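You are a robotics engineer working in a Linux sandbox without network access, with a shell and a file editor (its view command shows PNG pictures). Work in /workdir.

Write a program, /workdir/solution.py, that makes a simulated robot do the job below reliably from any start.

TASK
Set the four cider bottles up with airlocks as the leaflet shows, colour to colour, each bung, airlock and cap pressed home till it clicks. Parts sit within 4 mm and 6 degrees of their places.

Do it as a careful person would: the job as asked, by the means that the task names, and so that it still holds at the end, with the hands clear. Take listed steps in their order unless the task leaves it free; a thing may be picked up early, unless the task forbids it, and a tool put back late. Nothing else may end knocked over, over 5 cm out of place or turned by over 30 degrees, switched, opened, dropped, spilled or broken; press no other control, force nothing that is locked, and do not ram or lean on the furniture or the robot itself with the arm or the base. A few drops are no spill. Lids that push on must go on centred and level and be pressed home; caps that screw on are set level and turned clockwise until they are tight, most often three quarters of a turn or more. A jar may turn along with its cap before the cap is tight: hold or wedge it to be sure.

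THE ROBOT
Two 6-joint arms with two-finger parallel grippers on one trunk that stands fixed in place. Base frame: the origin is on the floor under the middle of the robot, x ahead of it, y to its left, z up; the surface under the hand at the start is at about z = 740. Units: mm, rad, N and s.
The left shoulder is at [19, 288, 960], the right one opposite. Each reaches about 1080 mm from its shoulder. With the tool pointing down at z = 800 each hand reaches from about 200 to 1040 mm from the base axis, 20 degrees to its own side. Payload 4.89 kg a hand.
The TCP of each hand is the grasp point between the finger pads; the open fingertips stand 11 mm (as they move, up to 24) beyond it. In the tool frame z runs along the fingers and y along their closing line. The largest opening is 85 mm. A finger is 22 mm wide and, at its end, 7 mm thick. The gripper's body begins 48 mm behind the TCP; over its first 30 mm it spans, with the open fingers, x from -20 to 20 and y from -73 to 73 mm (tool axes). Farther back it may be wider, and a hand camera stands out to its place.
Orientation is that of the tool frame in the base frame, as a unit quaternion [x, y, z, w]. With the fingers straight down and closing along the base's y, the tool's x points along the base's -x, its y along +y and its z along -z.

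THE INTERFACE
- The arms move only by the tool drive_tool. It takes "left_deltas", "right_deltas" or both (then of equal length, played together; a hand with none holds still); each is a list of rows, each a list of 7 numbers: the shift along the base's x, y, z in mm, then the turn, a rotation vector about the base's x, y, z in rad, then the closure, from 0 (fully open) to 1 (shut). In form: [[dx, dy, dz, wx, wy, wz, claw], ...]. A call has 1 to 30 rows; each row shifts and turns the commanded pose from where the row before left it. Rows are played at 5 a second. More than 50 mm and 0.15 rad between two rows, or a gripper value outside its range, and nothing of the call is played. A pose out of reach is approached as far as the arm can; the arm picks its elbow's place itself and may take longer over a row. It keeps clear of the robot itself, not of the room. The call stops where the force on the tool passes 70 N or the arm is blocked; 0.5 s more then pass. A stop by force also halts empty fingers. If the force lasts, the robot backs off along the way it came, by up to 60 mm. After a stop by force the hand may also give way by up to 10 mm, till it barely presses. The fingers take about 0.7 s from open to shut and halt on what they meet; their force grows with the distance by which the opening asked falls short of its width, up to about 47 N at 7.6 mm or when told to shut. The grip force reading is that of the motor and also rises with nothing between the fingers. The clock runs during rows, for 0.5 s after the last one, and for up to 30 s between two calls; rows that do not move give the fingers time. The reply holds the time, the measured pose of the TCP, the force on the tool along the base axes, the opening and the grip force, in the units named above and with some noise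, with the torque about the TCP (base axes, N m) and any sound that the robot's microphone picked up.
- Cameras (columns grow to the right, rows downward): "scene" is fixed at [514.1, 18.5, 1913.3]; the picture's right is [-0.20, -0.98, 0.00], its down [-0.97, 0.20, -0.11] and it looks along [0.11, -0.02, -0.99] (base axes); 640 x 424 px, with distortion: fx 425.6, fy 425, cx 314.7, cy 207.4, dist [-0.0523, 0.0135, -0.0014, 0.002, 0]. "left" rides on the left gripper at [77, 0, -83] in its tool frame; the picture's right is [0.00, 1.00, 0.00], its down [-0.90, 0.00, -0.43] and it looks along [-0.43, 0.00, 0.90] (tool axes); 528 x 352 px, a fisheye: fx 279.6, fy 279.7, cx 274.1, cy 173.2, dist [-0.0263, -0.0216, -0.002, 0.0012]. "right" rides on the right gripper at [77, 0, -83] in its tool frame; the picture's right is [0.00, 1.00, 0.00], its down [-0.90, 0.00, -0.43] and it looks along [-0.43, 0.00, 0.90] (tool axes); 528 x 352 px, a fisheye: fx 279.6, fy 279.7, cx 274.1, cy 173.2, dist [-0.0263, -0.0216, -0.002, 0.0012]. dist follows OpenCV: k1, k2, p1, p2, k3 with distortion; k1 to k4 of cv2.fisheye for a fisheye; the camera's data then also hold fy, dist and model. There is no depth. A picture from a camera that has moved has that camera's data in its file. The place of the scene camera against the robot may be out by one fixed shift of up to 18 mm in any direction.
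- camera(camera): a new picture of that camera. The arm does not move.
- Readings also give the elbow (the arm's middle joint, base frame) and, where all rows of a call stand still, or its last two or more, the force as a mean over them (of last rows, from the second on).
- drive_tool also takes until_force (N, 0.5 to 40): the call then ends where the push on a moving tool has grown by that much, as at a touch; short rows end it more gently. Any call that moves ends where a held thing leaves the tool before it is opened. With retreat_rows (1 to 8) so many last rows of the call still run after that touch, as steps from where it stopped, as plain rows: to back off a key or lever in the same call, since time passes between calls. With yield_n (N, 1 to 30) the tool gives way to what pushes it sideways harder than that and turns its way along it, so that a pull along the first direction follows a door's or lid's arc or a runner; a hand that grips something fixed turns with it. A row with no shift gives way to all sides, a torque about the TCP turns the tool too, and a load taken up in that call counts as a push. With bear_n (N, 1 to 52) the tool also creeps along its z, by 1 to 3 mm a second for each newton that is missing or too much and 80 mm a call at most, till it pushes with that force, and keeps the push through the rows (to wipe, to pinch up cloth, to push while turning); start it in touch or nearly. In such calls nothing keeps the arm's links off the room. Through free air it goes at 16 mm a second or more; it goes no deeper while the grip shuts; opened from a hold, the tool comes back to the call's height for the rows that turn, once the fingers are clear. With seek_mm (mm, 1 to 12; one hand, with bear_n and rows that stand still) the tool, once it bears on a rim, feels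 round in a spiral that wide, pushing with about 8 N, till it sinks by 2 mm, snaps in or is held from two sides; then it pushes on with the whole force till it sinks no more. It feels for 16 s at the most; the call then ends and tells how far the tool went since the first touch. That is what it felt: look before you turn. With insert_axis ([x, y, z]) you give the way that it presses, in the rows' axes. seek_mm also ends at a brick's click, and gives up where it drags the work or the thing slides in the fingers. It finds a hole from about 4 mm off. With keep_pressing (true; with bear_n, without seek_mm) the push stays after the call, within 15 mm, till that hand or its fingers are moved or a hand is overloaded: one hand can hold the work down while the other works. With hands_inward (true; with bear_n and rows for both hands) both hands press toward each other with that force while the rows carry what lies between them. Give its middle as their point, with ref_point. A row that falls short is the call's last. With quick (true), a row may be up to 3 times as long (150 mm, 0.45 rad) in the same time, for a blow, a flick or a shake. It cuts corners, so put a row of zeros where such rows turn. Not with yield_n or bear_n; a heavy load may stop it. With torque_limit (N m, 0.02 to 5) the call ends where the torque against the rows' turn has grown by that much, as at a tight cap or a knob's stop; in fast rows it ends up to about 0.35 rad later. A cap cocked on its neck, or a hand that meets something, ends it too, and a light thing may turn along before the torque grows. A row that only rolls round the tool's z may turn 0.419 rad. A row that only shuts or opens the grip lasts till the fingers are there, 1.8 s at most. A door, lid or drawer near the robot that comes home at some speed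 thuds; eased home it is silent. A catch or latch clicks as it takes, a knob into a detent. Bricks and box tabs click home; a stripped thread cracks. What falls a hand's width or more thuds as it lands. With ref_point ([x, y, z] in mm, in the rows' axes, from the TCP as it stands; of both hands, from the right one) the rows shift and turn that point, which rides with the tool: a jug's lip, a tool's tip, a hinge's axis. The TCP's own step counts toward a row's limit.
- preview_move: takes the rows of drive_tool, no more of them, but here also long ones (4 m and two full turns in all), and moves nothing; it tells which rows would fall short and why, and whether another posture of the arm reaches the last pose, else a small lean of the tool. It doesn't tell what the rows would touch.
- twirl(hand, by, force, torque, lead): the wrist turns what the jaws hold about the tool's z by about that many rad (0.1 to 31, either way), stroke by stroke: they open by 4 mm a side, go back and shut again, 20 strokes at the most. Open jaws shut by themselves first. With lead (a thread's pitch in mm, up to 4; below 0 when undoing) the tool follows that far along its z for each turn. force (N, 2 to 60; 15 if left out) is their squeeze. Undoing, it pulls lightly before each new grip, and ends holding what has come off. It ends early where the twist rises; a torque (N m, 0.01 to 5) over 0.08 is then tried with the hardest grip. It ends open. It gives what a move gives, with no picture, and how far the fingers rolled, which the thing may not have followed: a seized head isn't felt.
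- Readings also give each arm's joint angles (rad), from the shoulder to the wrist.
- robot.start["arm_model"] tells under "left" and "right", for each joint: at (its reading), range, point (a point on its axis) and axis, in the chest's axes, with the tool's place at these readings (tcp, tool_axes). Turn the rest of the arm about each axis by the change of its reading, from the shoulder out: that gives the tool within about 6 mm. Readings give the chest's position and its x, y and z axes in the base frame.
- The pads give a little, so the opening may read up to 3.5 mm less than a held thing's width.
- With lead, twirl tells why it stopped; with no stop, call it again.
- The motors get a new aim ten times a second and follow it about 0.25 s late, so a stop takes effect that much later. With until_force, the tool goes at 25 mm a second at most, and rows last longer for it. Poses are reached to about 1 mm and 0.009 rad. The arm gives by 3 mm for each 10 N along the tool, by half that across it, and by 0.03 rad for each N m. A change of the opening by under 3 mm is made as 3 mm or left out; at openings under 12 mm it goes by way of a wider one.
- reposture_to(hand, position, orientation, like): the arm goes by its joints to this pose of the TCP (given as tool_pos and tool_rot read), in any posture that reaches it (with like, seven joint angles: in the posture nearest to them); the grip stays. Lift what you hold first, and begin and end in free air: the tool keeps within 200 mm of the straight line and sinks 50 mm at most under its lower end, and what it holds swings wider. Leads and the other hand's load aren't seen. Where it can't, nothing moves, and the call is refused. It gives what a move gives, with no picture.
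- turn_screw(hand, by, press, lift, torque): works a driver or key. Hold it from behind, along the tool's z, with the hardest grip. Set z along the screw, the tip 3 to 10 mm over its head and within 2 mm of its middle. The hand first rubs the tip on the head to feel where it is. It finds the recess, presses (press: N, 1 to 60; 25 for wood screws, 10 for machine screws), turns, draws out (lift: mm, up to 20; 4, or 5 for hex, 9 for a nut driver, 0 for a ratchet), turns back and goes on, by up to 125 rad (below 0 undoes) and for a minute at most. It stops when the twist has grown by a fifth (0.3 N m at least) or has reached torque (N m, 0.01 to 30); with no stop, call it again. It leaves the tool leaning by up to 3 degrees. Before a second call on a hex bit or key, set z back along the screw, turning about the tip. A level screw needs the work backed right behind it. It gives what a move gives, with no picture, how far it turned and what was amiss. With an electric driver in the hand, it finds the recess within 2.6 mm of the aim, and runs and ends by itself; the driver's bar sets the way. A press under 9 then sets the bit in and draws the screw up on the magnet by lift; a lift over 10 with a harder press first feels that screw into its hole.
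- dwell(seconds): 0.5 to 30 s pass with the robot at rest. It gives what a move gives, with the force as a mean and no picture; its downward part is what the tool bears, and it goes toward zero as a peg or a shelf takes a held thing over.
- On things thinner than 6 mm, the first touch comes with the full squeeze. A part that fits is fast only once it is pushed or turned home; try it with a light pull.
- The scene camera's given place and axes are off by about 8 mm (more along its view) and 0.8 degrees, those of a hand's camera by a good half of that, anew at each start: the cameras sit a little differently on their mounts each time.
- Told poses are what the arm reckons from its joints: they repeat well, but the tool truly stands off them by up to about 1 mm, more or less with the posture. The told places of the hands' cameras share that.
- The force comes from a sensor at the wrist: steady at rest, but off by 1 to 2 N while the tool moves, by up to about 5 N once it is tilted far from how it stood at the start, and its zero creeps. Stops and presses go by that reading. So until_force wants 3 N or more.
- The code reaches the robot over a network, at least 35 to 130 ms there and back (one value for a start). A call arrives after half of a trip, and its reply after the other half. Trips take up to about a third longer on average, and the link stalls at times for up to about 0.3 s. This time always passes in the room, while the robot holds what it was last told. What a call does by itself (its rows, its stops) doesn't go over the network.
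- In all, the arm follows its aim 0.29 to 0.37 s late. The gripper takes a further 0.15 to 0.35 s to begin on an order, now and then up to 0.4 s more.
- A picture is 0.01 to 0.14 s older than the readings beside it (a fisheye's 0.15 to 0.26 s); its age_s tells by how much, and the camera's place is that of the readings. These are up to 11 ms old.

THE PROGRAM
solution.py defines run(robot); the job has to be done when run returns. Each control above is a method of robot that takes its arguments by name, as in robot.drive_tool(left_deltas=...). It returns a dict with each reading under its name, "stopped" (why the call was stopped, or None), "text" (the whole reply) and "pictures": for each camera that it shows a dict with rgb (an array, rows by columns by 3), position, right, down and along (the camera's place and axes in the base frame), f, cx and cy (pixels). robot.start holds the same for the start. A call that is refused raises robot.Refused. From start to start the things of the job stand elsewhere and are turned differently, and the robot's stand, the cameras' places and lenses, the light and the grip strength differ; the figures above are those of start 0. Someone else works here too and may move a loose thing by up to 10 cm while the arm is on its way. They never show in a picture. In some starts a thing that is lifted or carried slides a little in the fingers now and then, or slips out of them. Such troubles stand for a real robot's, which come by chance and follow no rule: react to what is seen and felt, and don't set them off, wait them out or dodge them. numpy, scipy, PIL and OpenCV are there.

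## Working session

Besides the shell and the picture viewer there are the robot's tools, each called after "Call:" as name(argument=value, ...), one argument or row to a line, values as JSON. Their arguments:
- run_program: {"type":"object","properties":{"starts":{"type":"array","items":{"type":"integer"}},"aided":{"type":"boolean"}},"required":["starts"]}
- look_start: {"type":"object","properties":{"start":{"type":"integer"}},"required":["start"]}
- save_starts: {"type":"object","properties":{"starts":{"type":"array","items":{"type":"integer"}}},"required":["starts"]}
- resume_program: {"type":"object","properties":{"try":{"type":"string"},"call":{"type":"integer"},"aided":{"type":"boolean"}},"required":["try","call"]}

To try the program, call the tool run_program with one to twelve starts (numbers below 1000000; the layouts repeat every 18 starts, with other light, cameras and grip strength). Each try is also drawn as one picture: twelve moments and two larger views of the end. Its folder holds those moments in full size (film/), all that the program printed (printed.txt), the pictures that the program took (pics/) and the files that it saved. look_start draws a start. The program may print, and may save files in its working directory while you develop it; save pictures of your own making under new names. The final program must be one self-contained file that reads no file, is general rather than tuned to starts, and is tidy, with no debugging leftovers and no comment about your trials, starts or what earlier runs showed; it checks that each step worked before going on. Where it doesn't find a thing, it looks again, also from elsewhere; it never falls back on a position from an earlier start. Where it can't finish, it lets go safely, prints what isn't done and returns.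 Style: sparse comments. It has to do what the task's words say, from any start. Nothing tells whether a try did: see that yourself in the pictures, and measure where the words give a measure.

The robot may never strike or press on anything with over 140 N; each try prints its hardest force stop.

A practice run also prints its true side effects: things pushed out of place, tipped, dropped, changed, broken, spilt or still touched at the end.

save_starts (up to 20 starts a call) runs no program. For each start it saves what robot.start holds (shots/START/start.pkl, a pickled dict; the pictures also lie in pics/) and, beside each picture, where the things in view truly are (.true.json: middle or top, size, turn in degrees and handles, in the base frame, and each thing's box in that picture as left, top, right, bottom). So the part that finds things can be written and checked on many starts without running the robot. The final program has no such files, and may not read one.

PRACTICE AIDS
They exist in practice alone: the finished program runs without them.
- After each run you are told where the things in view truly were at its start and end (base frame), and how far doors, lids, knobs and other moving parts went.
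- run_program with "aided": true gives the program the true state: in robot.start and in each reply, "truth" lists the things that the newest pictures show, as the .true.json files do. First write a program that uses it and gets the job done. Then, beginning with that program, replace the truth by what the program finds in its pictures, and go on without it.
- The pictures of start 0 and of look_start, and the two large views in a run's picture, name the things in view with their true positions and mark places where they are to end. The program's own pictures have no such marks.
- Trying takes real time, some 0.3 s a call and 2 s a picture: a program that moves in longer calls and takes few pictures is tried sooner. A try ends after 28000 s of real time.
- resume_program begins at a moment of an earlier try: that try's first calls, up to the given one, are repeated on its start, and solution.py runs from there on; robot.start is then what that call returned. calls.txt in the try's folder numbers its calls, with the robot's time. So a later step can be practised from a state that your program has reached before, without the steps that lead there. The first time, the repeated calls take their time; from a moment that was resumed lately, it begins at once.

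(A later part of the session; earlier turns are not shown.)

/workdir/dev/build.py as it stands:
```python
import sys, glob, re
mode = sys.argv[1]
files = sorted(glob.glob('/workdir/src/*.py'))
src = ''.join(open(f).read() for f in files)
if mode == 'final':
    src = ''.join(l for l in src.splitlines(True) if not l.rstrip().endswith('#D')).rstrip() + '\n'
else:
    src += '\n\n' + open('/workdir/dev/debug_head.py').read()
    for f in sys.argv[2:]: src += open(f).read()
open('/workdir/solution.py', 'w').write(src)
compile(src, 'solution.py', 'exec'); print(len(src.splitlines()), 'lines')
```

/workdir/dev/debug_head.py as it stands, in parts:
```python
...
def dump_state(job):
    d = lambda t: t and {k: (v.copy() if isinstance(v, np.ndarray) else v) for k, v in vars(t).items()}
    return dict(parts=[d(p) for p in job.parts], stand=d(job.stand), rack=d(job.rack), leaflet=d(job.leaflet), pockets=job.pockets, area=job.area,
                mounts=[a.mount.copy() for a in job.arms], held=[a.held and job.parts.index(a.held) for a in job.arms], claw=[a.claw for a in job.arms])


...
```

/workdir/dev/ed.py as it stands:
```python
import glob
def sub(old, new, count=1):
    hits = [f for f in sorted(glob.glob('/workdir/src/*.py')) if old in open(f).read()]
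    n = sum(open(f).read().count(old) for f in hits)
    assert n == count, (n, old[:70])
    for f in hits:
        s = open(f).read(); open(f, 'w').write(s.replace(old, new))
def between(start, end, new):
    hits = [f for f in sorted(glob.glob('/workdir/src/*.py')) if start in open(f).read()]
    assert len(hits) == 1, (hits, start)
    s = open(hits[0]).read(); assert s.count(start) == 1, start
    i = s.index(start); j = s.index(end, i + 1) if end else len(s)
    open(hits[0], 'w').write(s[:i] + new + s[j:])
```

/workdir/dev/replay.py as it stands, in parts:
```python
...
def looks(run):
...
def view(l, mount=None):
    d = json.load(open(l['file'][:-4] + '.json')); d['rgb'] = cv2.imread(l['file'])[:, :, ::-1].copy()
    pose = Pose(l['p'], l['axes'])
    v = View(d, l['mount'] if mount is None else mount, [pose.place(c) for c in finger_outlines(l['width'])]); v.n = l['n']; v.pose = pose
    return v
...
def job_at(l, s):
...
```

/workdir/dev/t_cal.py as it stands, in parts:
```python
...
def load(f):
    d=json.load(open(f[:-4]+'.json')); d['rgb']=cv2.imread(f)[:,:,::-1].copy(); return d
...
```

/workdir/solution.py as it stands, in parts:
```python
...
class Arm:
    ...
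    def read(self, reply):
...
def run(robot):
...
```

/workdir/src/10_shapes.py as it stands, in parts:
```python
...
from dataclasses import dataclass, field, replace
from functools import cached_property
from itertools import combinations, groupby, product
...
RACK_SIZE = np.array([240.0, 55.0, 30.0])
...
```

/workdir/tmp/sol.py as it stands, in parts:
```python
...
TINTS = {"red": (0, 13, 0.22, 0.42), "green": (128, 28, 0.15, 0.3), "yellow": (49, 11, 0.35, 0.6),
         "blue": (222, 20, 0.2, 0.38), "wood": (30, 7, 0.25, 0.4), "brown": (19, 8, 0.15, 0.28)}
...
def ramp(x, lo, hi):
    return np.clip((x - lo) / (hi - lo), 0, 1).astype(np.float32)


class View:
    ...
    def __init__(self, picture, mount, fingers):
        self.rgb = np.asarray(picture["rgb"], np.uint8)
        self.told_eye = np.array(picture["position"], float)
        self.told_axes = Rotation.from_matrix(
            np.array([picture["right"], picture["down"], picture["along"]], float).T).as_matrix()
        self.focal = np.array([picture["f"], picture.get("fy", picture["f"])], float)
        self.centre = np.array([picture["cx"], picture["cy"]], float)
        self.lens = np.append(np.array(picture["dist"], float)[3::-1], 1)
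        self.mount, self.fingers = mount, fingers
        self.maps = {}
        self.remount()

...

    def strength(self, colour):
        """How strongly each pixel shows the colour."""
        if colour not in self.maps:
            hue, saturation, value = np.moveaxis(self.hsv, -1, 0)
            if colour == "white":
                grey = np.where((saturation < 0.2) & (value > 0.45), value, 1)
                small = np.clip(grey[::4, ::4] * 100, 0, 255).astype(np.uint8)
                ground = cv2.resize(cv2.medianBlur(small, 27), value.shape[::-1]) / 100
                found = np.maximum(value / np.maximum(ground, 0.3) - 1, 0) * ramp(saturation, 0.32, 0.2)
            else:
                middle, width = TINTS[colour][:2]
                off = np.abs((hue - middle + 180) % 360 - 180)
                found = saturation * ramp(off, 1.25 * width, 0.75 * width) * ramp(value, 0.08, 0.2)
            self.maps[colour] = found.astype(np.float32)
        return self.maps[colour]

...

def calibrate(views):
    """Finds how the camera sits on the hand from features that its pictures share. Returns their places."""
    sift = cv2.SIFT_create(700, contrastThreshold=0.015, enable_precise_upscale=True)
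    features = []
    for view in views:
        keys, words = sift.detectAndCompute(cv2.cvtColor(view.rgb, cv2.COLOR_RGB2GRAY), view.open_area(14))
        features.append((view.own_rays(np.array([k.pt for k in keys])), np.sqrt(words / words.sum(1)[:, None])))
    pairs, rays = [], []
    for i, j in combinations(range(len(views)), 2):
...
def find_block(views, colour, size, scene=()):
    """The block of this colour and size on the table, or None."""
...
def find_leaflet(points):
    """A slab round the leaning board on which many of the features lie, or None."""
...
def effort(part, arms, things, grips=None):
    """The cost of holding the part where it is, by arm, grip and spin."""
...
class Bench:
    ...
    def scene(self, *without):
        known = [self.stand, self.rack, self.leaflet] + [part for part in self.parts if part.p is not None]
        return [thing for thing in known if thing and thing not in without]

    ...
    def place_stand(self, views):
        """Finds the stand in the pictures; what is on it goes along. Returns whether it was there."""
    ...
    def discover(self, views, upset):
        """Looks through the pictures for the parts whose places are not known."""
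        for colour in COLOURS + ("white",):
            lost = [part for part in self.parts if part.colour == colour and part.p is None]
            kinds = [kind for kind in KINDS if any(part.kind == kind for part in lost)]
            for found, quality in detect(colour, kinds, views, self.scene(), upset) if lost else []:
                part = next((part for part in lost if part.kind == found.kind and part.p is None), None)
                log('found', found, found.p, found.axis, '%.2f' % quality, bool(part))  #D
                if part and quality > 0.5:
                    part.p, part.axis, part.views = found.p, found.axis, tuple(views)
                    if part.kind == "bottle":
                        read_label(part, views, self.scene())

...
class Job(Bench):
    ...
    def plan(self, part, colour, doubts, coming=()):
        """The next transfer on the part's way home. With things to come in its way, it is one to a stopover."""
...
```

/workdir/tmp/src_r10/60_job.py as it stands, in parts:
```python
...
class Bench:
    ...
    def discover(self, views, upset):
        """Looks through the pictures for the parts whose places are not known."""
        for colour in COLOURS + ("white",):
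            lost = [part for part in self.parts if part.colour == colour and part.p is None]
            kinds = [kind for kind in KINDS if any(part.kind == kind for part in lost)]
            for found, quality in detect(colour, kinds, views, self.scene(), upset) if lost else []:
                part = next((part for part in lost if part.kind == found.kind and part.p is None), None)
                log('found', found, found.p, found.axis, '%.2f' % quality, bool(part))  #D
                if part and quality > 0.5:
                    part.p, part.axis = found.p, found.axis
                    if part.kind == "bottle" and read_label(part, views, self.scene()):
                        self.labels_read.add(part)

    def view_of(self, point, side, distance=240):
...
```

Call:
run_program(
  starts=[19,20,22,23,24,25,26,28,29,30,31,32],
)

```text
start 19: the program crashed; ended at 134 s after 97 calls; force stops 0; side effects: none; picture: runs/011_start19/film.png
truly, at the start (base frame, mm): bottle stand middle [861.0, -52.0, 758.0], turned 109.0 degrees; red label bottle middle [828.0, 392.0, 805.0], turned -60.0 degrees; white float middle [691.0, -159.0, 758.0], turned 34.0 degrees; green label bottle middle [1095.0, 234.0, 805.0], turned 29.0 degrees; white float middle [627.0, 111.0, 758.0], turned -162.0 degrees; yellow label bottle middle [945.0, 259.0, 805.0], turned -101.0 degrees; white float middle [644.0, -402.0, 758.0], turned -69.0 degrees; blue label bottle middle [818.0, 281.0, 805.0], turned -115.0 degrees; white float middle [641.0, 186.0, 758.0], turned -158.0 degrees; red bung middle [729.0, 416.0, 753.0], turned 111.0 degrees; red airlock middle [648.0, -526.0, 757.0], turned -19.0 degrees; red dust cap middle [650.0, 24.0, 746.0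], turned 64.0 degrees; green bung middle [659.0, 408.0, 753.0], turned -156.0 degrees; green airlock middle [731.0, -321.0, 757.0], turned -100.0 degrees; green dust cap middle [722.0, -430.0, 746.0], turned 155.0 degrees; yellow bung middle [735.0, 224.0, 753.0], turned -94.0 degrees
truly, at the end (base frame, mm): bottle stand middle [861.0, -52.0, 758.0], turned 109.0 degrees; red label bottle middle [828.0, 392.0, 805.0], turned -60.0 degrees; white float middle [691.0, -159.0, 758.0], turned 34.0 degrees; green label bottle middle [1095.0, 234.0, 805.0], turned 29.0 degrees; white float middle [627.0, 111.0, 758.0], turned -162.0 degrees; yellow label bottle middle [945.0, 259.0, 805.0], turned -101.0 degrees; white float middle [644.0, -402.0, 758.0], turned -69.0 degrees; blue label bottle middle [818.0, 281.0, 805.0], turned -115.0 degrees; white float middle [641.0, 186.0, 758.0], turned -158.0 degrees; red bung middle [729.0, 416.0, 753.0], turned 111.0 degrees; red airlock middle [648.0, -526.0, 757.0], turned -19.0 degrees; red dust cap middle [650.0, 24.0, 746.0], turned 64.0 degrees; green bung middle [659.0, 408.0, 753.0], turned -156.0 degrees; green airlock middle [731.0, -321.0, 757.0], turned -100.0 degrees; green dust cap middle [722.0, -430.0, 746.0], turned 155.0 degrees; yellow bung middle [735.0, 224.0, 753.0], turned -94.0 degrees
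Not done: red bottle, red bung, red airlock, red float, red cap, green bottle, green bung, green airlock, green float, green cap, yellow bottle, yellow bung, yellow airlock, yellow float, yellow cap, blue bottle, blue bung, blue airlock, blue float, blue cap.
Traceback (most recent call last):
  File "solution.py", line 1478, in run
    job.work()
    ~~~~~~~~^^
  File "solution.py", line 1464, in work
    self.install(kind, colour)
    ~~~~~~~~~~~~^^^^^^^^^^^^^^
  File "solution.py", line 1427, in install
    if not self.advance(part, colour, doubts):
           ~~~~~~~~~~~~^^^^^^^^^^^^^^^^^^^^^^
  File "solution.py", line 1393, in advance
    self.carry_out(part, colour, move)
    ~~~~~~~~~~~~~~^^^^^^^^^^^^^^^^^^^^
  File "solution.py", line 1348, in carry_out
    self.take(part, move)
    ~~~~~~~~~^^^^^^^^^^^^
  File "solution.py", line 1212, in take
    views.append(arm.look())
                 ~~~~~~~~^^
  File "solution.py", line 872, in look
    snapshot(self, view)  #D
    ~~~~~~~~^^^^^^^^^^^^
  File "solution.py", line 1499, in snapshot
    pickle.dump(dict(n=_D['n'], arm=arm.name, p=arm.pose.p, axes=arm.pose.axes, width=arm.width, mount=arm.mount.copy(), state=job and dump_state(job)), f)
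    ~~~~~~~~~~~^^^^^^^^^^^^^^^^^^^^^^^^^^^^^^^^^^^^^^^^^^^^^^^^^^^^^^^^^^^^^^^^^^^^^^^^^^^^^^^^^^^^^^^^^^^^^^^^^^^^^^^^^^^^^^^^^^^^^^^^^^^^^^^^^^^^^^^^^^^^
_pickle.PicklingError: Can't pickle <class '<run_path>.View'>: import of module '<run_path>' failed

start 20: the program did not end by itself; ended at 114 s after 85 calls; force stops 0; side effects: none; picture: runs/011_start20/film.png
truly, at the start (base frame, mm): bottle stand middle [805.0, 150.0, 758.0], turned -90.0 degrees; red label bottle middle [680.0, 491.0, 805.0], turned 1.0 degrees; white float middle [707.0, 157.0, 758.0], turned 116.0 degrees; green label bottle middle [691.0, 351.0, 805.0], turned 177.0 degrees; white float middle [691.0, 107.0, 758.0], turned -170.0 degrees; yellow label bottle middle [885.0, 448.0, 805.0], turned 54.0 degrees; white float middle [726.0, 31.0, 758.0], turned -2.0 degrees; blue label bottle middle [632.0, 232.0, 805.0], turned 103.0 degrees; white float middle [717.0, 230.0, 758.0], turned 49.0 degrees; red bung middle [589.0, 588.0, 753.0], turned 143.0 degrees; red airlock middle [735.0, -133.0, 757.0], turned 80.0 degrees; red dust cap middle [603.0, -143.0, 746.0], turned -5.0 degrees; green bung middle [891.0, 326.0, 753.0], turned 101.0 degrees; green airlock middle [639.0, -55.0, 757.0], turned -30.0 degrees; green dust cap middle [750.0, -288.0, 746.0], turned 107.0 degrees; yellow bung middle [598.0, 361.0, 753.0], turned -128.0 degrees
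truly, at the end (base frame, mm): bottle stand middle [805.0, 150.0, 758.0], turned -90.0 degrees; red label bottle middle [680.0, 491.0, 805.0], turned 1.0 degrees; white float middle [707.0, 157.0, 758.0], turned 116.0 degrees; green label bottle middle [691.0, 351.0, 805.0], turned 177.0 degrees; white float middle [691.0, 107.0, 758.0], turned -170.0 degrees; yellow label bottle middle [885.0, 448.0, 805.0], turned 54.0 degrees; white float middle [726.0, 31.0, 758.0], turned -2.0 degrees; blue label bottle middle [632.0, 232.0, 805.0], turned 103.0 degrees; white float middle [717.0, 230.0, 758.0], turned 49.0 degrees; red bung middle [589.0, 588.0, 753.0], turned 143.0 degrees; red airlock middle [735.0, -133.0, 757.0], turned 80.0 degrees; red dust cap middle [603.0, -143.0, 746.0], turned -5.0 degrees; green bung middle [891.0, 326.0, 753.0], turned 101.0 degrees; green airlock middle [639.0, -55.0, 757.0], turned -30.0 degrees; green dust cap middle [750.0, -288.0, 746.0], turned 107.0 degrees; yellow bung middle [598.0, 361.0, 753.0], turned -128.0 degrees

start 22: the simulator could not run this start; take another

start 23: the program did not end by itself; ended at 115 s after 85 calls; force stops 0; side effects: none; picture: runs/011_start23/film.png
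truly, at the start (base frame, mm): bottle stand middle [853.0, -43.0, 758.0], turned -89.0 degrees; red label bottle middle [868.0, 211.0, 805.0], turned -80.0 degrees; white float middle [677.0, -132.0, 758.0], turned 129.0 degrees; green label bottle middle [722.0, 470.0, 805.0], turned -53.0 degrees; white float middle [737.0, 11.0, 758.0], turned 0.0 degrees; yellow label bottle middle [957.0, 19.0, 805.0], turned 8.0 degrees; white float middle [642.0, 146.0, 758.0], turned 89.0 degrees; blue label bottle middle [881.0, 335.0, 805.0], turned -26.0 degrees; white float middle [745.0, -119.0, 758.0], turned 27.0 degrees; red bung middle [698.0, 161.0, 753.0], turned 59.0 degrees; red airlock middle [1001.0, -302.0, 757.0], turned -142.0 degrees; red dust cap middle [630.0, -249.0, 746.0], turned 123.0 degrees; green bung middle [619.0, -25.0, 753.0], turned 65.0 degrees; green airlock middle [791.0, -335.0, 757.0], turned 123.0 degrees; green dust cap middle [671.0, -442.0, 746.0], turned 174.0 degrees; yellow bung middle [709.0, 239.0, 753.0], turned 13.0 degrees
truly, at the end (base frame, mm): bottle stand middle [853.0, -43.0, 758.0], turned -89.0 degrees; red label bottle middle [868.0, 211.0, 805.0], turned -80.0 degrees; white float middle [677.0, -132.0, 758.0], turned 129.0 degrees; green label bottle middle [722.0, 470.0, 805.0], turned -53.0 degrees; white float middle [737.0, 11.0, 758.0], turned 0.0 degrees; yellow label bottle middle [957.0, 19.0, 805.0], turned 8.0 degrees; white float middle [642.0, 146.0, 758.0], turned 89.0 degrees; blue label bottle middle [881.0, 335.0, 805.0], turned -26.0 degrees; white float middle [745.0, -119.0, 758.0], turned 27.0 degrees; red bung middle [698.0, 161.0, 753.0], turned 59.0 degrees; red airlock middle [1001.0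, -302.0, 757.0], turned -142.0 degrees; red dust cap middle [630.0, -249.0, 746.0], turned 123.0 degrees; green bung middle [619.0, -25.0, 753.0], turned 65.0 degrees; green airlock middle [791.0, -335.0, 757.0], turned 123.0 degrees; green dust cap middle [671.0, -442.0, 746.0], turned 174.0 degrees; yellow bung middle [709.0, 239.0, 753.0], turned 13.0 degrees

start 24: the simulator could not run this start; take another

start 25: the simulator could not run this start; take another

start 26: the program crashed; ended at 134 s after 97 calls; force stops 0; side effects: none; picture: runs/011_start26/film.png
truly, at the start (base frame, mm): bottle stand middle [805.0, 0.0, 758.0], turned -90.0 degrees; red label bottle middle [663.0, 183.0, 805.0], turned 159.0 degrees; white float middle [642.0, -132.0, 758.0], turned -23.0 degrees; green label bottle middle [649.0, 491.0, 805.0], turned -90.0 degrees; white float middle [935.0, -7.0, 758.0], turned -104.0 degrees; yellow label bottle middle [806.0, 246.0, 805.0], turned 140.0 degrees; white float middle [580.0, -262.0, 758.0], turned 112.0 degrees; blue label bottle middle [646.0, 373.0, 805.0], turned -129.0 degrees; white float middle [667.0, 58.0, 758.0], turned 10.0 degrees; red bung middle [605.0, 33.0, 753.0], turned 131.0 degrees; red airlock middle [727.0, -444.0, 757.0], turned 124.0 degrees; red dust cap middle [965.0, -108.0, 746.0], turned -169.0 degrees; green bung middle [924.0, 123.0, 753.0], turned 5.0 degrees; green airlock middle [669.0, -337.0, 757.0], turned 73.0 degrees; green dust cap middle [639.0, -248.0, 746.0], turned -110.0 degrees; yellow bung middle [947.0, 330.0, 753.0], turned -102.0 degrees
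truly, at the end (base frame, mm): bottle stand middle [805.0, 0.0, 758.0], turned -90.0 degrees; red label bottle middle [663.0, 183.0, 805.0], turned 159.0 degrees; white float middle [642.0, -132.0, 758.0], turned -23.0 degrees; green label bottle middle [649.0, 491.0, 805.0], turned -90.0 degrees; white float middle [935.0, -7.0, 758.0], turned -104.0 degrees; yellow label bottle middle [806.0, 246.0, 805.0], turned 140.0 degrees; white float middle [580.0, -262.0, 758.0], turned 112.0 degrees; blue label bottle middle [646.0, 373.0, 805.0], turned -129.0 degrees; white float middle [667.0, 58.0, 758.0], turned 10.0 degrees; red bung middle [605.0, 33.0, 753.0], turned 131.0 degrees; red airlock middle [727.0, -444.0, 757.0], turned 124.0 degrees; red dust cap middle [965.0, -108.0, 746.0], turned -169.0 degrees; green bung middle [924.0, 123.0, 753.0], turned 5.0 degrees; green airlock middle [669.0, -337.0, 757.0], turned 73.0 degrees; green dust cap middle [639.0, -248.0, 746.0], turned -110.0 degrees; yellow bung middle [947.0, 330.0, 753.0], turned -102.0 degrees
Not done: red bottle, red bung, red airlock, red float, red cap, green bottle, green bung, green airlock, green float, green cap, yellow bottle, yellow bung, yellow airlock, yellow float, yellow cap, blue bottle, blue bung, blue airlock, blue float, blue cap.
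Traceback (most recent call last):
  File "solution.py", line 1478, in run
    job.work()
    ~~~~~~~~^^
  File "solution.py", line 1464, in work
    self.install(kind, colour)
    ~~~~~~~~~~~~^^^^^^^^^^^^^^
  File "solution.py", line 1427, in install
    if not self.advance(part, colour, doubts):
           ~~~~~~~~~~~~^^^^^^^^^^^^^^^^^^^^^^
  File "solution.py", line 1393, in advance
    self.carry_out(part, colour, move)
    ~~~~~~~~~~~~~~^^^^^^^^^^^^^^^^^^^^
  File "solution.py", line 1348, in carry_out
    self.take(part, move)
    ~~~~~~~~~^^^^^^^^^^^^
  File "solution.py", line 1212, in take
    views.append(arm.look())
                 ~~~~~~~~^^
  File "solution.py", line 872, in look
    snapshot(self, view)  #D
    ~~~~~~~~^^^^^^^^^^^^
  File "solution.py", line 1499, in snapshot
    pickle.dump(dict(n=_D['n'], arm=arm.name, p=arm.pose.p, axes=arm.pose.axes, width=arm.width, mount=arm.mount.copy(), state=job and dump_state(job)), f)
    ~~~~~~~~~~~^^^^^^^^^^^^^^^^^^^^^^^^^^^^^^^^^^^^^^^^^^^^^^^^^^^^^^^^^^^^^^^^^^^^^^^^^^^^^^^^^^^^^^^^^^^^^^^^^^^^^^^^^^^^^^^^^^^^^^^^^^^^^^^^^^^^^^^^^^^^
_pickle.PicklingError: Can't pickle <class '<run_path>.View'>: import of module '<run_path>' failed

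start 28: the program crashed; ended at 141 s after 95 calls; force stops 0; side effects: none; picture: runs/011_start28/film.png
truly, at the start (base frame, mm): bottle stand middle [855.0, -50.0, 758.0], turned -90.0 degrees; red label bottle middle [914.0, 432.0, 805.0], turned -73.0 degrees; white float middle [700.0, 271.0, 758.0], turned 69.0 degrees; green label bottle middle [769.0, 312.0, 805.0], turned 164.0 degrees; white float middle [631.0, -236.0, 758.0], turned 35.0 degrees; yellow label bottle middle [933.0, 184.0, 805.0], turned 141.0 degrees; white float middle [672.0, -377.0, 758.0], turned 63.0 degrees; blue label bottle middle [831.0, 200.0, 805.0], turned -90.0 degrees; white float middle [615.0, -12.0, 758.0], turned -119.0 degrees; red bung middle [705.0, 193.0, 753.0], turned 106.0 degrees; red airlock middle [800.0, -526.0, 757.0], turned 76.0 degrees; red dust cap middle [706.0, -124.0, 746.0], turned 138.0 degrees; green bung middle [925.0, 309.0, 753.0], turned 168.0 degrees; green airlock middle [728.0, -225.0, 757.0], turned -42.0 degrees; green dust cap middle [900.0, -565.0, 746.0], turned 10.0 degrees; yellow bung middle [669.0, 332.0, 753.0], turned -80.0 degrees
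truly, at the end (base frame, mm): bottle stand middle [855.0, -50.0, 758.0], turned -90.0 degrees; red label bottle middle [914.0, 432.0, 805.0], turned -73.0 degrees; white float middle [700.0, 271.0, 758.0], turned 69.0 degrees; green label bottle middle [769.0, 312.0, 805.0], turned 164.0 degrees; white float middle [631.0, -236.0, 758.0], turned 35.0 degrees; yellow label bottle middle [933.0, 184.0, 805.0], turned 141.0 degrees; white float middle [672.0, -377.0, 758.0], turned 63.0 degrees; blue label bottle middle [831.0, 200.0, 805.0], turned -90.0 degrees; white float middle [615.0, -12.0, 758.0], turned -119.0 degrees; red bung middle [705.0, 193.0, 753.0], turned 106.0 degrees; red airlock middle [800.0, -526.0, 757.0], turned 76.0 degrees; red dust cap middle [706.0, -124.0, 746.0], turned 138.0 degrees; green bung middle [925.0, 309.0, 753.0], turned 168.0 degrees; green airlock middle [728.0, -225.0, 757.0], turned -42.0 degrees; green dust cap middle [900.0, -565.0, 746.0], turned 10.0 degrees; yellow bung middle [669.0, 332.0, 753.0], turned -80.0 degrees
Not done: red bottle, red bung, red airlock, red float, red cap, green bottle, green bung, green airlock, green float, green cap, yellow bottle, yellow bung, yellow airlock, yellow float, yellow cap, blue bottle, blue bung, blue airlock, blue float, blue cap.
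Traceback (most recent call last):
  File "solution.py", line 1478, in run
    job.work()
    ~~~~~~~~^^
  File "solution.py", line 1464, in work
    self.install(kind, colour)
    ~~~~~~~~~~~~^^^^^^^^^^^^^^
  File "solution.py", line 1427, in install
    if not self.advance(part, colour, doubts):
           ~~~~~~~~~~~~^^^^^^^^^^^^^^^^^^^^^^
  File "solution.py", line 1393, in advance
    self.carry_out(part, colour, move)
    ~~~~~~~~~~~~~~^^^^^^^^^^^^^^^^^^^^
  File "solution.py", line 1348, in carry_out
    self.take(part, move)
    ~~~~~~~~~^^^^^^^^^^^^
  File "solution.py", line 1212, in take
    views.append(arm.look())
                 ~~~~~~~~^^
  File "solution.py", line 872, in look
    snapshot(self, view)  #D
    ~~~~~~~~^^^^^^^^^^^^
  File "solution.py", line 1499, in snapshot
    pickle.dump(dict(n=_D['n'], arm=arm.name, p=arm.pose.p, axes=arm.pose.axes, width=arm.width, mount=arm.mount.copy(), state=job and dump_state(job)), f)
    ~~~~~~~~~~~^^^^^^^^^^^^^^^^^^^^^^^^^^^^^^^^^^^^^^^^^^^^^^^^^^^^^^^^^^^^^^^^^^^^^^^^^^^^^^^^^^^^^^^^^^^^^^^^^^^^^^^^^^^^^^^^^^^^^^^^^^^^^^^^^^^^^^^^^^^^
_pickle.PicklingError: Can't pickle <class '<run_path>.View'>: import of module '<run_path>' failed

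start 29: the simulator could not run this start; take another

start 30: the program crashed; ended at 145 s after 96 calls; force stops 0; side effects: none; picture: runs/011_start30/film.png
truly, at the start (base frame, mm): bottle stand middle [805.0, 100.0, 758.0], turned -90.0 degrees; red label bottle middle [563.0, 504.0, 805.0], turned 126.0 degrees; white float middle [611.0, 192.0, 758.0], turned 48.0 degrees; green label bottle middle [754.0, 467.0, 805.0], turned -107.0 degrees; white float middle [925.0, 126.0, 758.0], turned 99.0 degrees; yellow label bottle middle [885.0, 400.0, 805.0], turned -87.0 degrees; white float middle [690.0, 246.0, 758.0], turned 66.0 degrees; blue label bottle middle [762.0, 340.0, 805.0], turned -166.0 degrees; white float middle [657.0, -56.0, 758.0], turned -53.0 degrees; red bung middle [836.0, 491.0, 753.0], turned 12.0 degrees; red airlock middle [580.0, -118.0, 757.0], turned -103.0 degrees; red dust cap middle [891.0, 8.0, 746.0], turned -98.0 degrees; green bung middle [641.0, 45.0, 753.0], turned -6.0 degrees; green airlock middle [911.0, -234.0, 757.0], turned -111.0 degrees; green dust cap middle [721.0, -359.0, 746.0], turned -50.0 degrees; yellow bung middle [650.0, 433.0, 753.0], turned -83.0 degrees
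truly, at the end (base frame, mm): bottle stand middle [805.0, 100.0, 758.0], turned -90.0 degrees; red label bottle middle [563.0, 504.0, 805.0], turned 126.0 degrees; white float middle [611.0, 192.0, 758.0], turned 48.0 degrees; green label bottle middle [754.0, 467.0, 805.0], turned -107.0 degrees; white float middle [925.0, 126.0, 758.0], turned 99.0 degrees; yellow label bottle middle [885.0, 400.0, 805.0], turned -87.0 degrees; white float middle [690.0, 246.0, 758.0], turned 66.0 degrees; blue label bottle middle [762.0, 340.0, 805.0], turned -166.0 degrees; white float middle [657.0, -56.0, 758.0], turned -53.0 degrees; red bung middle [836.0, 491.0, 753.0], turned 12.0 degrees; red airlock middle [580.0, -118.0, 757.0], turned -103.0 degrees; red dust cap middle [891.0, 8.0, 746.0], turned -98.0 degrees; green bung middle [641.0, 45.0, 753.0], turned -6.0 degrees; green airlock middle [911.0, -234.0, 757.0], turned -111.0 degrees; green dust cap middle [721.0, -359.0, 746.0], turned -50.0 degrees; yellow bung middle [650.0, 433.0, 753.0], turned -83.0 degrees
Not done: red bottle, red bung, red airlock, red float, red cap, green bottle, green bung, green airlock, green float, green cap, yellow bottle, yellow bung, yellow airlock, yellow float, yellow cap, blue bottle, blue bung, blue airlock, blue float, blue cap.
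Traceback (most recent call last):
  File "solution.py", line 1478, in run
    job.work()
    ~~~~~~~~^^
  File "solution.py", line 1463, in work
    shut_in = self.bring_forward(shut_in) if kind == "bottle" else []
              ~~~~~~~~~~~~~~~~~~^^^^^^^^^
  File "solution.py", line 1448, in bring_forward
    self.carry_out(part, colour, move)
    ~~~~~~~~~~~~~~^^^^^^^^^^^^^^^^^^^^
  File "solution.py", line 1348, in carry_out
    self.take(part, move)
    ~~~~~~~~~^^^^^^^^^^^^
  File "solution.py", line 1212, in take
    views.append(arm.look())
                 ~~~~~~~~^^
  File "solution.py", line 872, in look
    snapshot(self, view)  #D
    ~~~~~~~~^^^^^^^^^^^^
  File "solution.py", line 1499, in snapshot
    pickle.dump(dict(n=_D['n'], arm=arm.name, p=arm.pose.p, axes=arm.pose.axes, width=arm.width, mount=arm.mount.copy(), state=job and dump_state(job)), f)
    ~~~~~~~~~~~^^^^^^^^^^^^^^^^^^^^^^^^^^^^^^^^^^^^^^^^^^^^^^^^^^^^^^^^^^^^^^^^^^^^^^^^^^^^^^^^^^^^^^^^^^^^^^^^^^^^^^^^^^^^^^^^^^^^^^^^^^^^^^^^^^^^^^^^^^^^
_pickle.PicklingError: Can't pickle <class '<run_path>.View'>: import of module '<run_path>' failed

start 31: the program crashed; ended at 138 s after 94 calls; force stops 0; side effects: none; picture: runs/011_start31/film.png
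truly, at the start (base frame, mm): bottle stand middle [757.0, 100.0, 758.0], turned -92.0 degrees; red label bottle middle [796.0, 509.0, 805.0], turned -128.0 degrees; white float middle [574.0, 353.0, 758.0], turned 173.0 degrees; green label bottle middle [553.0, 128.0, 805.0], turned 146.0 degrees; white float middle [873.0, 226.0, 758.0], turned 12.0 degrees; yellow label bottle middle [845.0, 389.0, 805.0], turned -104.0 degrees; white float middle [606.0, 17.0, 758.0], turned 110.0 degrees; blue label bottle middle [553.0, 615.0, 805.0], turned 72.0 degrees; white float middle [523.0, -90.0, 758.0], turned 99.0 degrees; red bung middle [576.0, 483.0, 753.0], turned -129.0 degrees; red airlock middle [641.0, -185.0, 757.0], turned 161.0 degrees; red dust cap middle [872.0, -250.0, 746.0], turned 25.0 degrees; green bung middle [594.0, 244.0, 753.0], turned -170.0 degrees; green airlock middle [848.0, -160.0, 757.0], turned -71.0 degrees; green dust cap middle [899.0, -384.0, 746.0], turned 45.0 degrees; yellow bung middle [688.0, 466.0, 753.0], turned 160.0 degrees
truly, at the end (base frame, mm): bottle stand middle [757.0, 100.0, 758.0], turned -92.0 degrees; red label bottle middle [796.0, 509.0, 805.0], turned -128.0 degrees; white float middle [574.0, 353.0, 758.0], turned 173.0 degrees; green label bottle middle [553.0, 128.0, 805.0], turned 146.0 degrees; white float middle [873.0, 226.0, 758.0], turned 12.0 degrees; yellow label bottle middle [845.0, 389.0, 805.0], turned -104.0 degrees; white float middle [606.0, 17.0, 758.0], turned 110.0 degrees; blue label bottle middle [553.0, 615.0, 805.0], turned 72.0 degrees; white float middle [523.0, -90.0, 758.0], turned 99.0 degrees; red bung middle [576.0, 483.0, 753.0], turned -129.0 degrees; red airlock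 middle [641.0, -185.0, 757.0], turned 161.0 degrees; red dust cap middle [872.0, -250.0, 746.0], turned 25.0 degrees; green bung middle [594.0, 244.0, 753.0], turned -170.0 degrees; green airlock middle [848.0, -160.0, 757.0], turned -71.0 degrees; green dust cap middle [899.0, -384.0, 746.0], turned 45.0 degrees; yellow bung middle [688.0, 466.0, 753.0], turned 160.0 degrees
Not done: red bottle, red bung, red airlock, red float, red cap, green bottle, green bung, green airlock, green float, green cap, yellow bottle, yellow bung, yellow airlock, yellow float, yellow cap, blue bottle, blue bung, blue airlock, blue float, blue cap.
Traceback (most recent call last):
  File "solution.py", line 1478, in run
    job.work()
    ~~~~~~~~^^
  File "solution.py", line 1464, in work
    self.install(kind, colour)
    ~~~~~~~~~~~~^^^^^^^^^^^^^^
  File "solution.py", line 1427, in install
    if not self.advance(part, colour, doubts):
           ~~~~~~~~~~~~^^^^^^^^^^^^^^^^^^^^^^
  File "solution.py", line 1387, in advance
    self.look_at_label(part)
    ~~~~~~~~~~~~~~~~~~^^^^^^
  File "solution.py", line 1142, in look_at_label
    bottle.views += (self.view_of(bottle.p, bottle.label),)
                     ~~~~~~~~~~~~^^^^^^^^^^^^^^^^^^^^^^^^
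  File "solution.py", line 1137, in view_of
    return self.arm.look()
           ~~~~~~~~~~~~~^^
  File "solution.py", line 872, in look
    snapshot(self, view)  #D
    ~~~~~~~~^^^^^^^^^^^^
  File "solution.py", line 1499, in snapshot
    pickle.dump(dict(n=_D['n'], arm=arm.name, p=arm.pose.p, axes=arm.pose.axes, width=arm.width, mount=arm.mount.copy(), state=job and dump_state(job)), f)
    ~~~~~~~~~~~^^^^^^^^^^^^^^^^^^^^^^^^^^^^^^^^^^^^^^^^^^^^^^^^^^^^^^^^^^^^^^^^^^^^^^^^^^^^^^^^^^^^^^^^^^^^^^^^^^^^^^^^^^^^^^^^^^^^^^^^^^^^^^^^^^^^^^^^^^^^
_pickle.PicklingError: Can't pickle <class '<run_path>.View'>: import of module '<run_path>' failed

start 32: the simulator could not run this start; take another
```

```bash
cd /workdir && free -m; cat /sys/fs/cgroup/memory.max /sys/fs/cgroup/memory.peak /sys/fs/cgroup/memory.events 2>/dev/null; ls runs | grep 011; ls runs/011_start20; tail -3 runs/011_start20/calls.txt | cut -c1-200; cat runs/011_start20/printed.txt | tail -5; cd dev; cat > ../tmp/t_mem.py <<'EOF'
import sys; sys.path.insert(0,'/workdir/dev')
from replay import *
import resource
sol.log=lambda *a:None
mem=lambda s:print(s,resource.getrusage(0).ru_maxrss//1024,'MB','%.1fs'%time.process_time())
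mem('start')
L=list(looks('011_start19').values())[:20]; j=job_at(L[0],19)
vs=[view(l,j.arms[l['arm']=='right'].mount) for l in L]
f=[calibrate(vs[:10]),calibrate(vs[10:])]; mem('cal')
j.leaflet=find_leaflet(np.vstack(f)); mem('leaf %d'%len(np.vstack(f)))
j.rack=find_block(vs,'brown',RACK_SIZE); j.place_stand(vs); mem('blocks')
j.discover(vs,False); mem('disc')
j.plan(j.parts[8],'red',[]) if False else effort(j.parts[8],j.arms,j.scene(j.parts[8])); mem('effort')
EOF
python ../tmp/t_mem.py
```

```text
               total        used        free      shared  buff/cache   available
Mem:            3984         343        3677          13         176        3641
Swap:              0           0           0
011_start19
011_start20
011_start22
011_start23
011_start24
011_start25
011_start26
011_start28
011_start29
011_start30
011_start31
011_start32
calls.txt
film
film.png
log.txt
looks.pkl
pics
printed.txt
solution.py
83 112.1 s drive_tool
84 113.3 s drive_tool
85 113.4 s camera
start 90 MB 1.1s
cal 158 MB 4.1s
leaf 910 188 MB 4.2s
blocks 408 MB 7.0s
disc 446 MB 14.8s
effort 464 MB 15.1s
```

```bash
cd /workdir/dev && python - <<'EOF'
from ed import *
between('    def strength(self, colour):', 'def calibrate', '''    @lru_cache(maxsize=24)
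    def strength(self, colour):
        """How strongly each pixel shows the colour."""
        hue, saturation, value = np.moveaxis(self.hsv, -1, 0)
        if colour == "white":
            grey = np.where((saturation < 0.2) & (value > 0.45), value, 1)
            small = np.clip(grey[::4, ::4] * 100, 0, 255).astype(np.uint8)
            ground = cv2.resize(cv2.medianBlur(small, 27), value.shape[::-1]).astype(np.float32) / 100
            return np.maximum(value / np.maximum(ground, 0.3) - 1, 0) * ramp(saturation, 0.32, 0.2)
        middle, width = TINTS[colour][:2]
        off = np.abs((hue - middle + 180) % 360 - 180)
        return saturation * ramp(off, 1.25 * width, 0.75 * width) * ramp(value, 0.08, 0.2)

    @lru_cache(maxsize=24)
    def member(self, colour):
        return ramp(self.strength(colour), *((0.1, 0.24) if colour == "white" else TINTS[colour][2:]))


''')
sub('        self.maps = {}\n', '')
sub('import cached_property', 'import cached_property, lru_cache')
sub('''                    part.p, part.axis, part.views = found.p, found.axis, tuple(views)
                    if part.kind == "bottle":
''', '''                    part.p, part.axis = found.p, found.axis
                    if part.kind == "bottle":
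                        part.views = tuple(views)
''')
EOF
sed -i "s/for k, v in vars(t).items()}/for k, v in vars(t).items() if k != 'views'}/" debug_head.py; python ../tmp/t_mem.py; cd ..; python dev/build.py dev; cd dev; (python t_plan.py 011_start26 011_start28 > ../tmp/o1.txt 2>&1 & sleep 2; python t_plan.py 011_start31 011_start30; wait); cat ../tmp/o1.txt
```

```text
start 90 MB 0.8s
cal 158 MB 3.7s
leaf 910 189 MB 3.7s
blocks 280 MB 6.9s
disc 282 MB 15.2s
effort 295 MB 15.5s
1505 lines
Traceback (most recent call last):
  File "/workdir/dev/t_plan.py", line 41, in <module>
    L = looks(a); j = job_at(next(l for l in L.values() if l['state']['area'] is not None), int(a.split('start')[1]))
                             ~~~~^^^^^^^^^^^^^^^^^^^^^^^^^^^^^^^^^^^^^^^^^^^^^^^^^^^^^^^^^
StopIterationTraceback (most recent call last):
  File "/workdir/dev/t_plan.py", line 41, in <module>
    L = looks(a); j = job_at(next(l for l in L.values() if l['state']['area'] is not None), int(a.split('start')[1]))
                             ~~~~^^^^^^^^^^^^^^^^^^^^^^^^^^^^^^^^^^^^^^^^^^^^^^^^^^^^^^^^^
StopIteration
```

```bash
cd /workdir/dev && cat >> replay.py <<'EOF'
def surveyed(run):
    L = list(looks(run).values())[:20]; j = job_at(L[0], int(run.split('start')[1]))
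    vs = [view(l, j.arms[l['arm'] == 'right'].mount) for l in L]
    j.leaflet = find_leaflet(np.vstack([calibrate(vs[:10]), calibrate(vs[10:])]))
    j.rack = find_block(vs, 'brown', RACK_SIZE); j.place_stand(vs); j.discover(vs, False)
    j.area = cv2.convexHull(np.float32([t.p[:2] for t in j.scene(j.leaflet)])); j.vs = vs
    return j
EOF
python - <<'EOF'
s=open('t_plan.py').read()
s=s.replace("L = looks(a); j = job_at(next(l for l in L.values() if l['state']['area'] is not None), int(a.split('start')[1]))","j = surveyed(a); print('missing', [str(p) for p in j.parts if p.p is None], bool(j.leaflet), bool(j.rack))")
open('t_plan.py','w').write(s)
EOF
(python t_plan.py 011_start26 011_start28 > ../tmp/o1.txt 2>&1 & sleep 2; python t_plan.py 011_start31 011_start20; wait); cat ../tmp/o1.txt
cd /workdir/tmp && python - <<'EOF'
import runpy, pickle
g=runpy.run_path('/workdir/solution.py')
class R: pass
r=R(); r.start=pickle.load(open('/workdir/shots/1/start.pkl','rb'))
j=g['Job'](r); j.parts[0].views=(j,); print(len(pickle.dumps(g['dump_state'](j))))
EOF
```

```text
missing [] True True
011_start31 82s [5, 5, 5, 5] rair:r+45(1.4) gair:r+60(3.7) yair:r+60(2.7) bair:r+90(8.4)> bair:l+30(1.2) rcap:r+30(2.1)
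missing [] True True
011_start20 112s [5, 5, 5, 5] rair:r+45(2.1) gair:r+30(1.4) yair:r+90(8.2)> yair:r+30(1.2) bair:l+90(10.8)> bair:r+30(1.2) gcap:r+30(1.9)
missing [] True True
011_start26 40s [5, 5, 5, 5] gbun:l-15(1.1) rair:r+45(2.3) gair:r+60(2.4) yair:r+45(1.4) bair:r+45(1.5) wflo:r+45(6.3) rcap:r+30(2.1)
missing [] True True
011_start28 33s [5, 5, 5, 5] ybot:l+30(2.9) bbot:r+30(1.5) rair:r+30(1.1) gair:r-60(2.2) yair:r+60(1.9) bair:r+45(1.7) bcap:r+15(2.5)
2248
```

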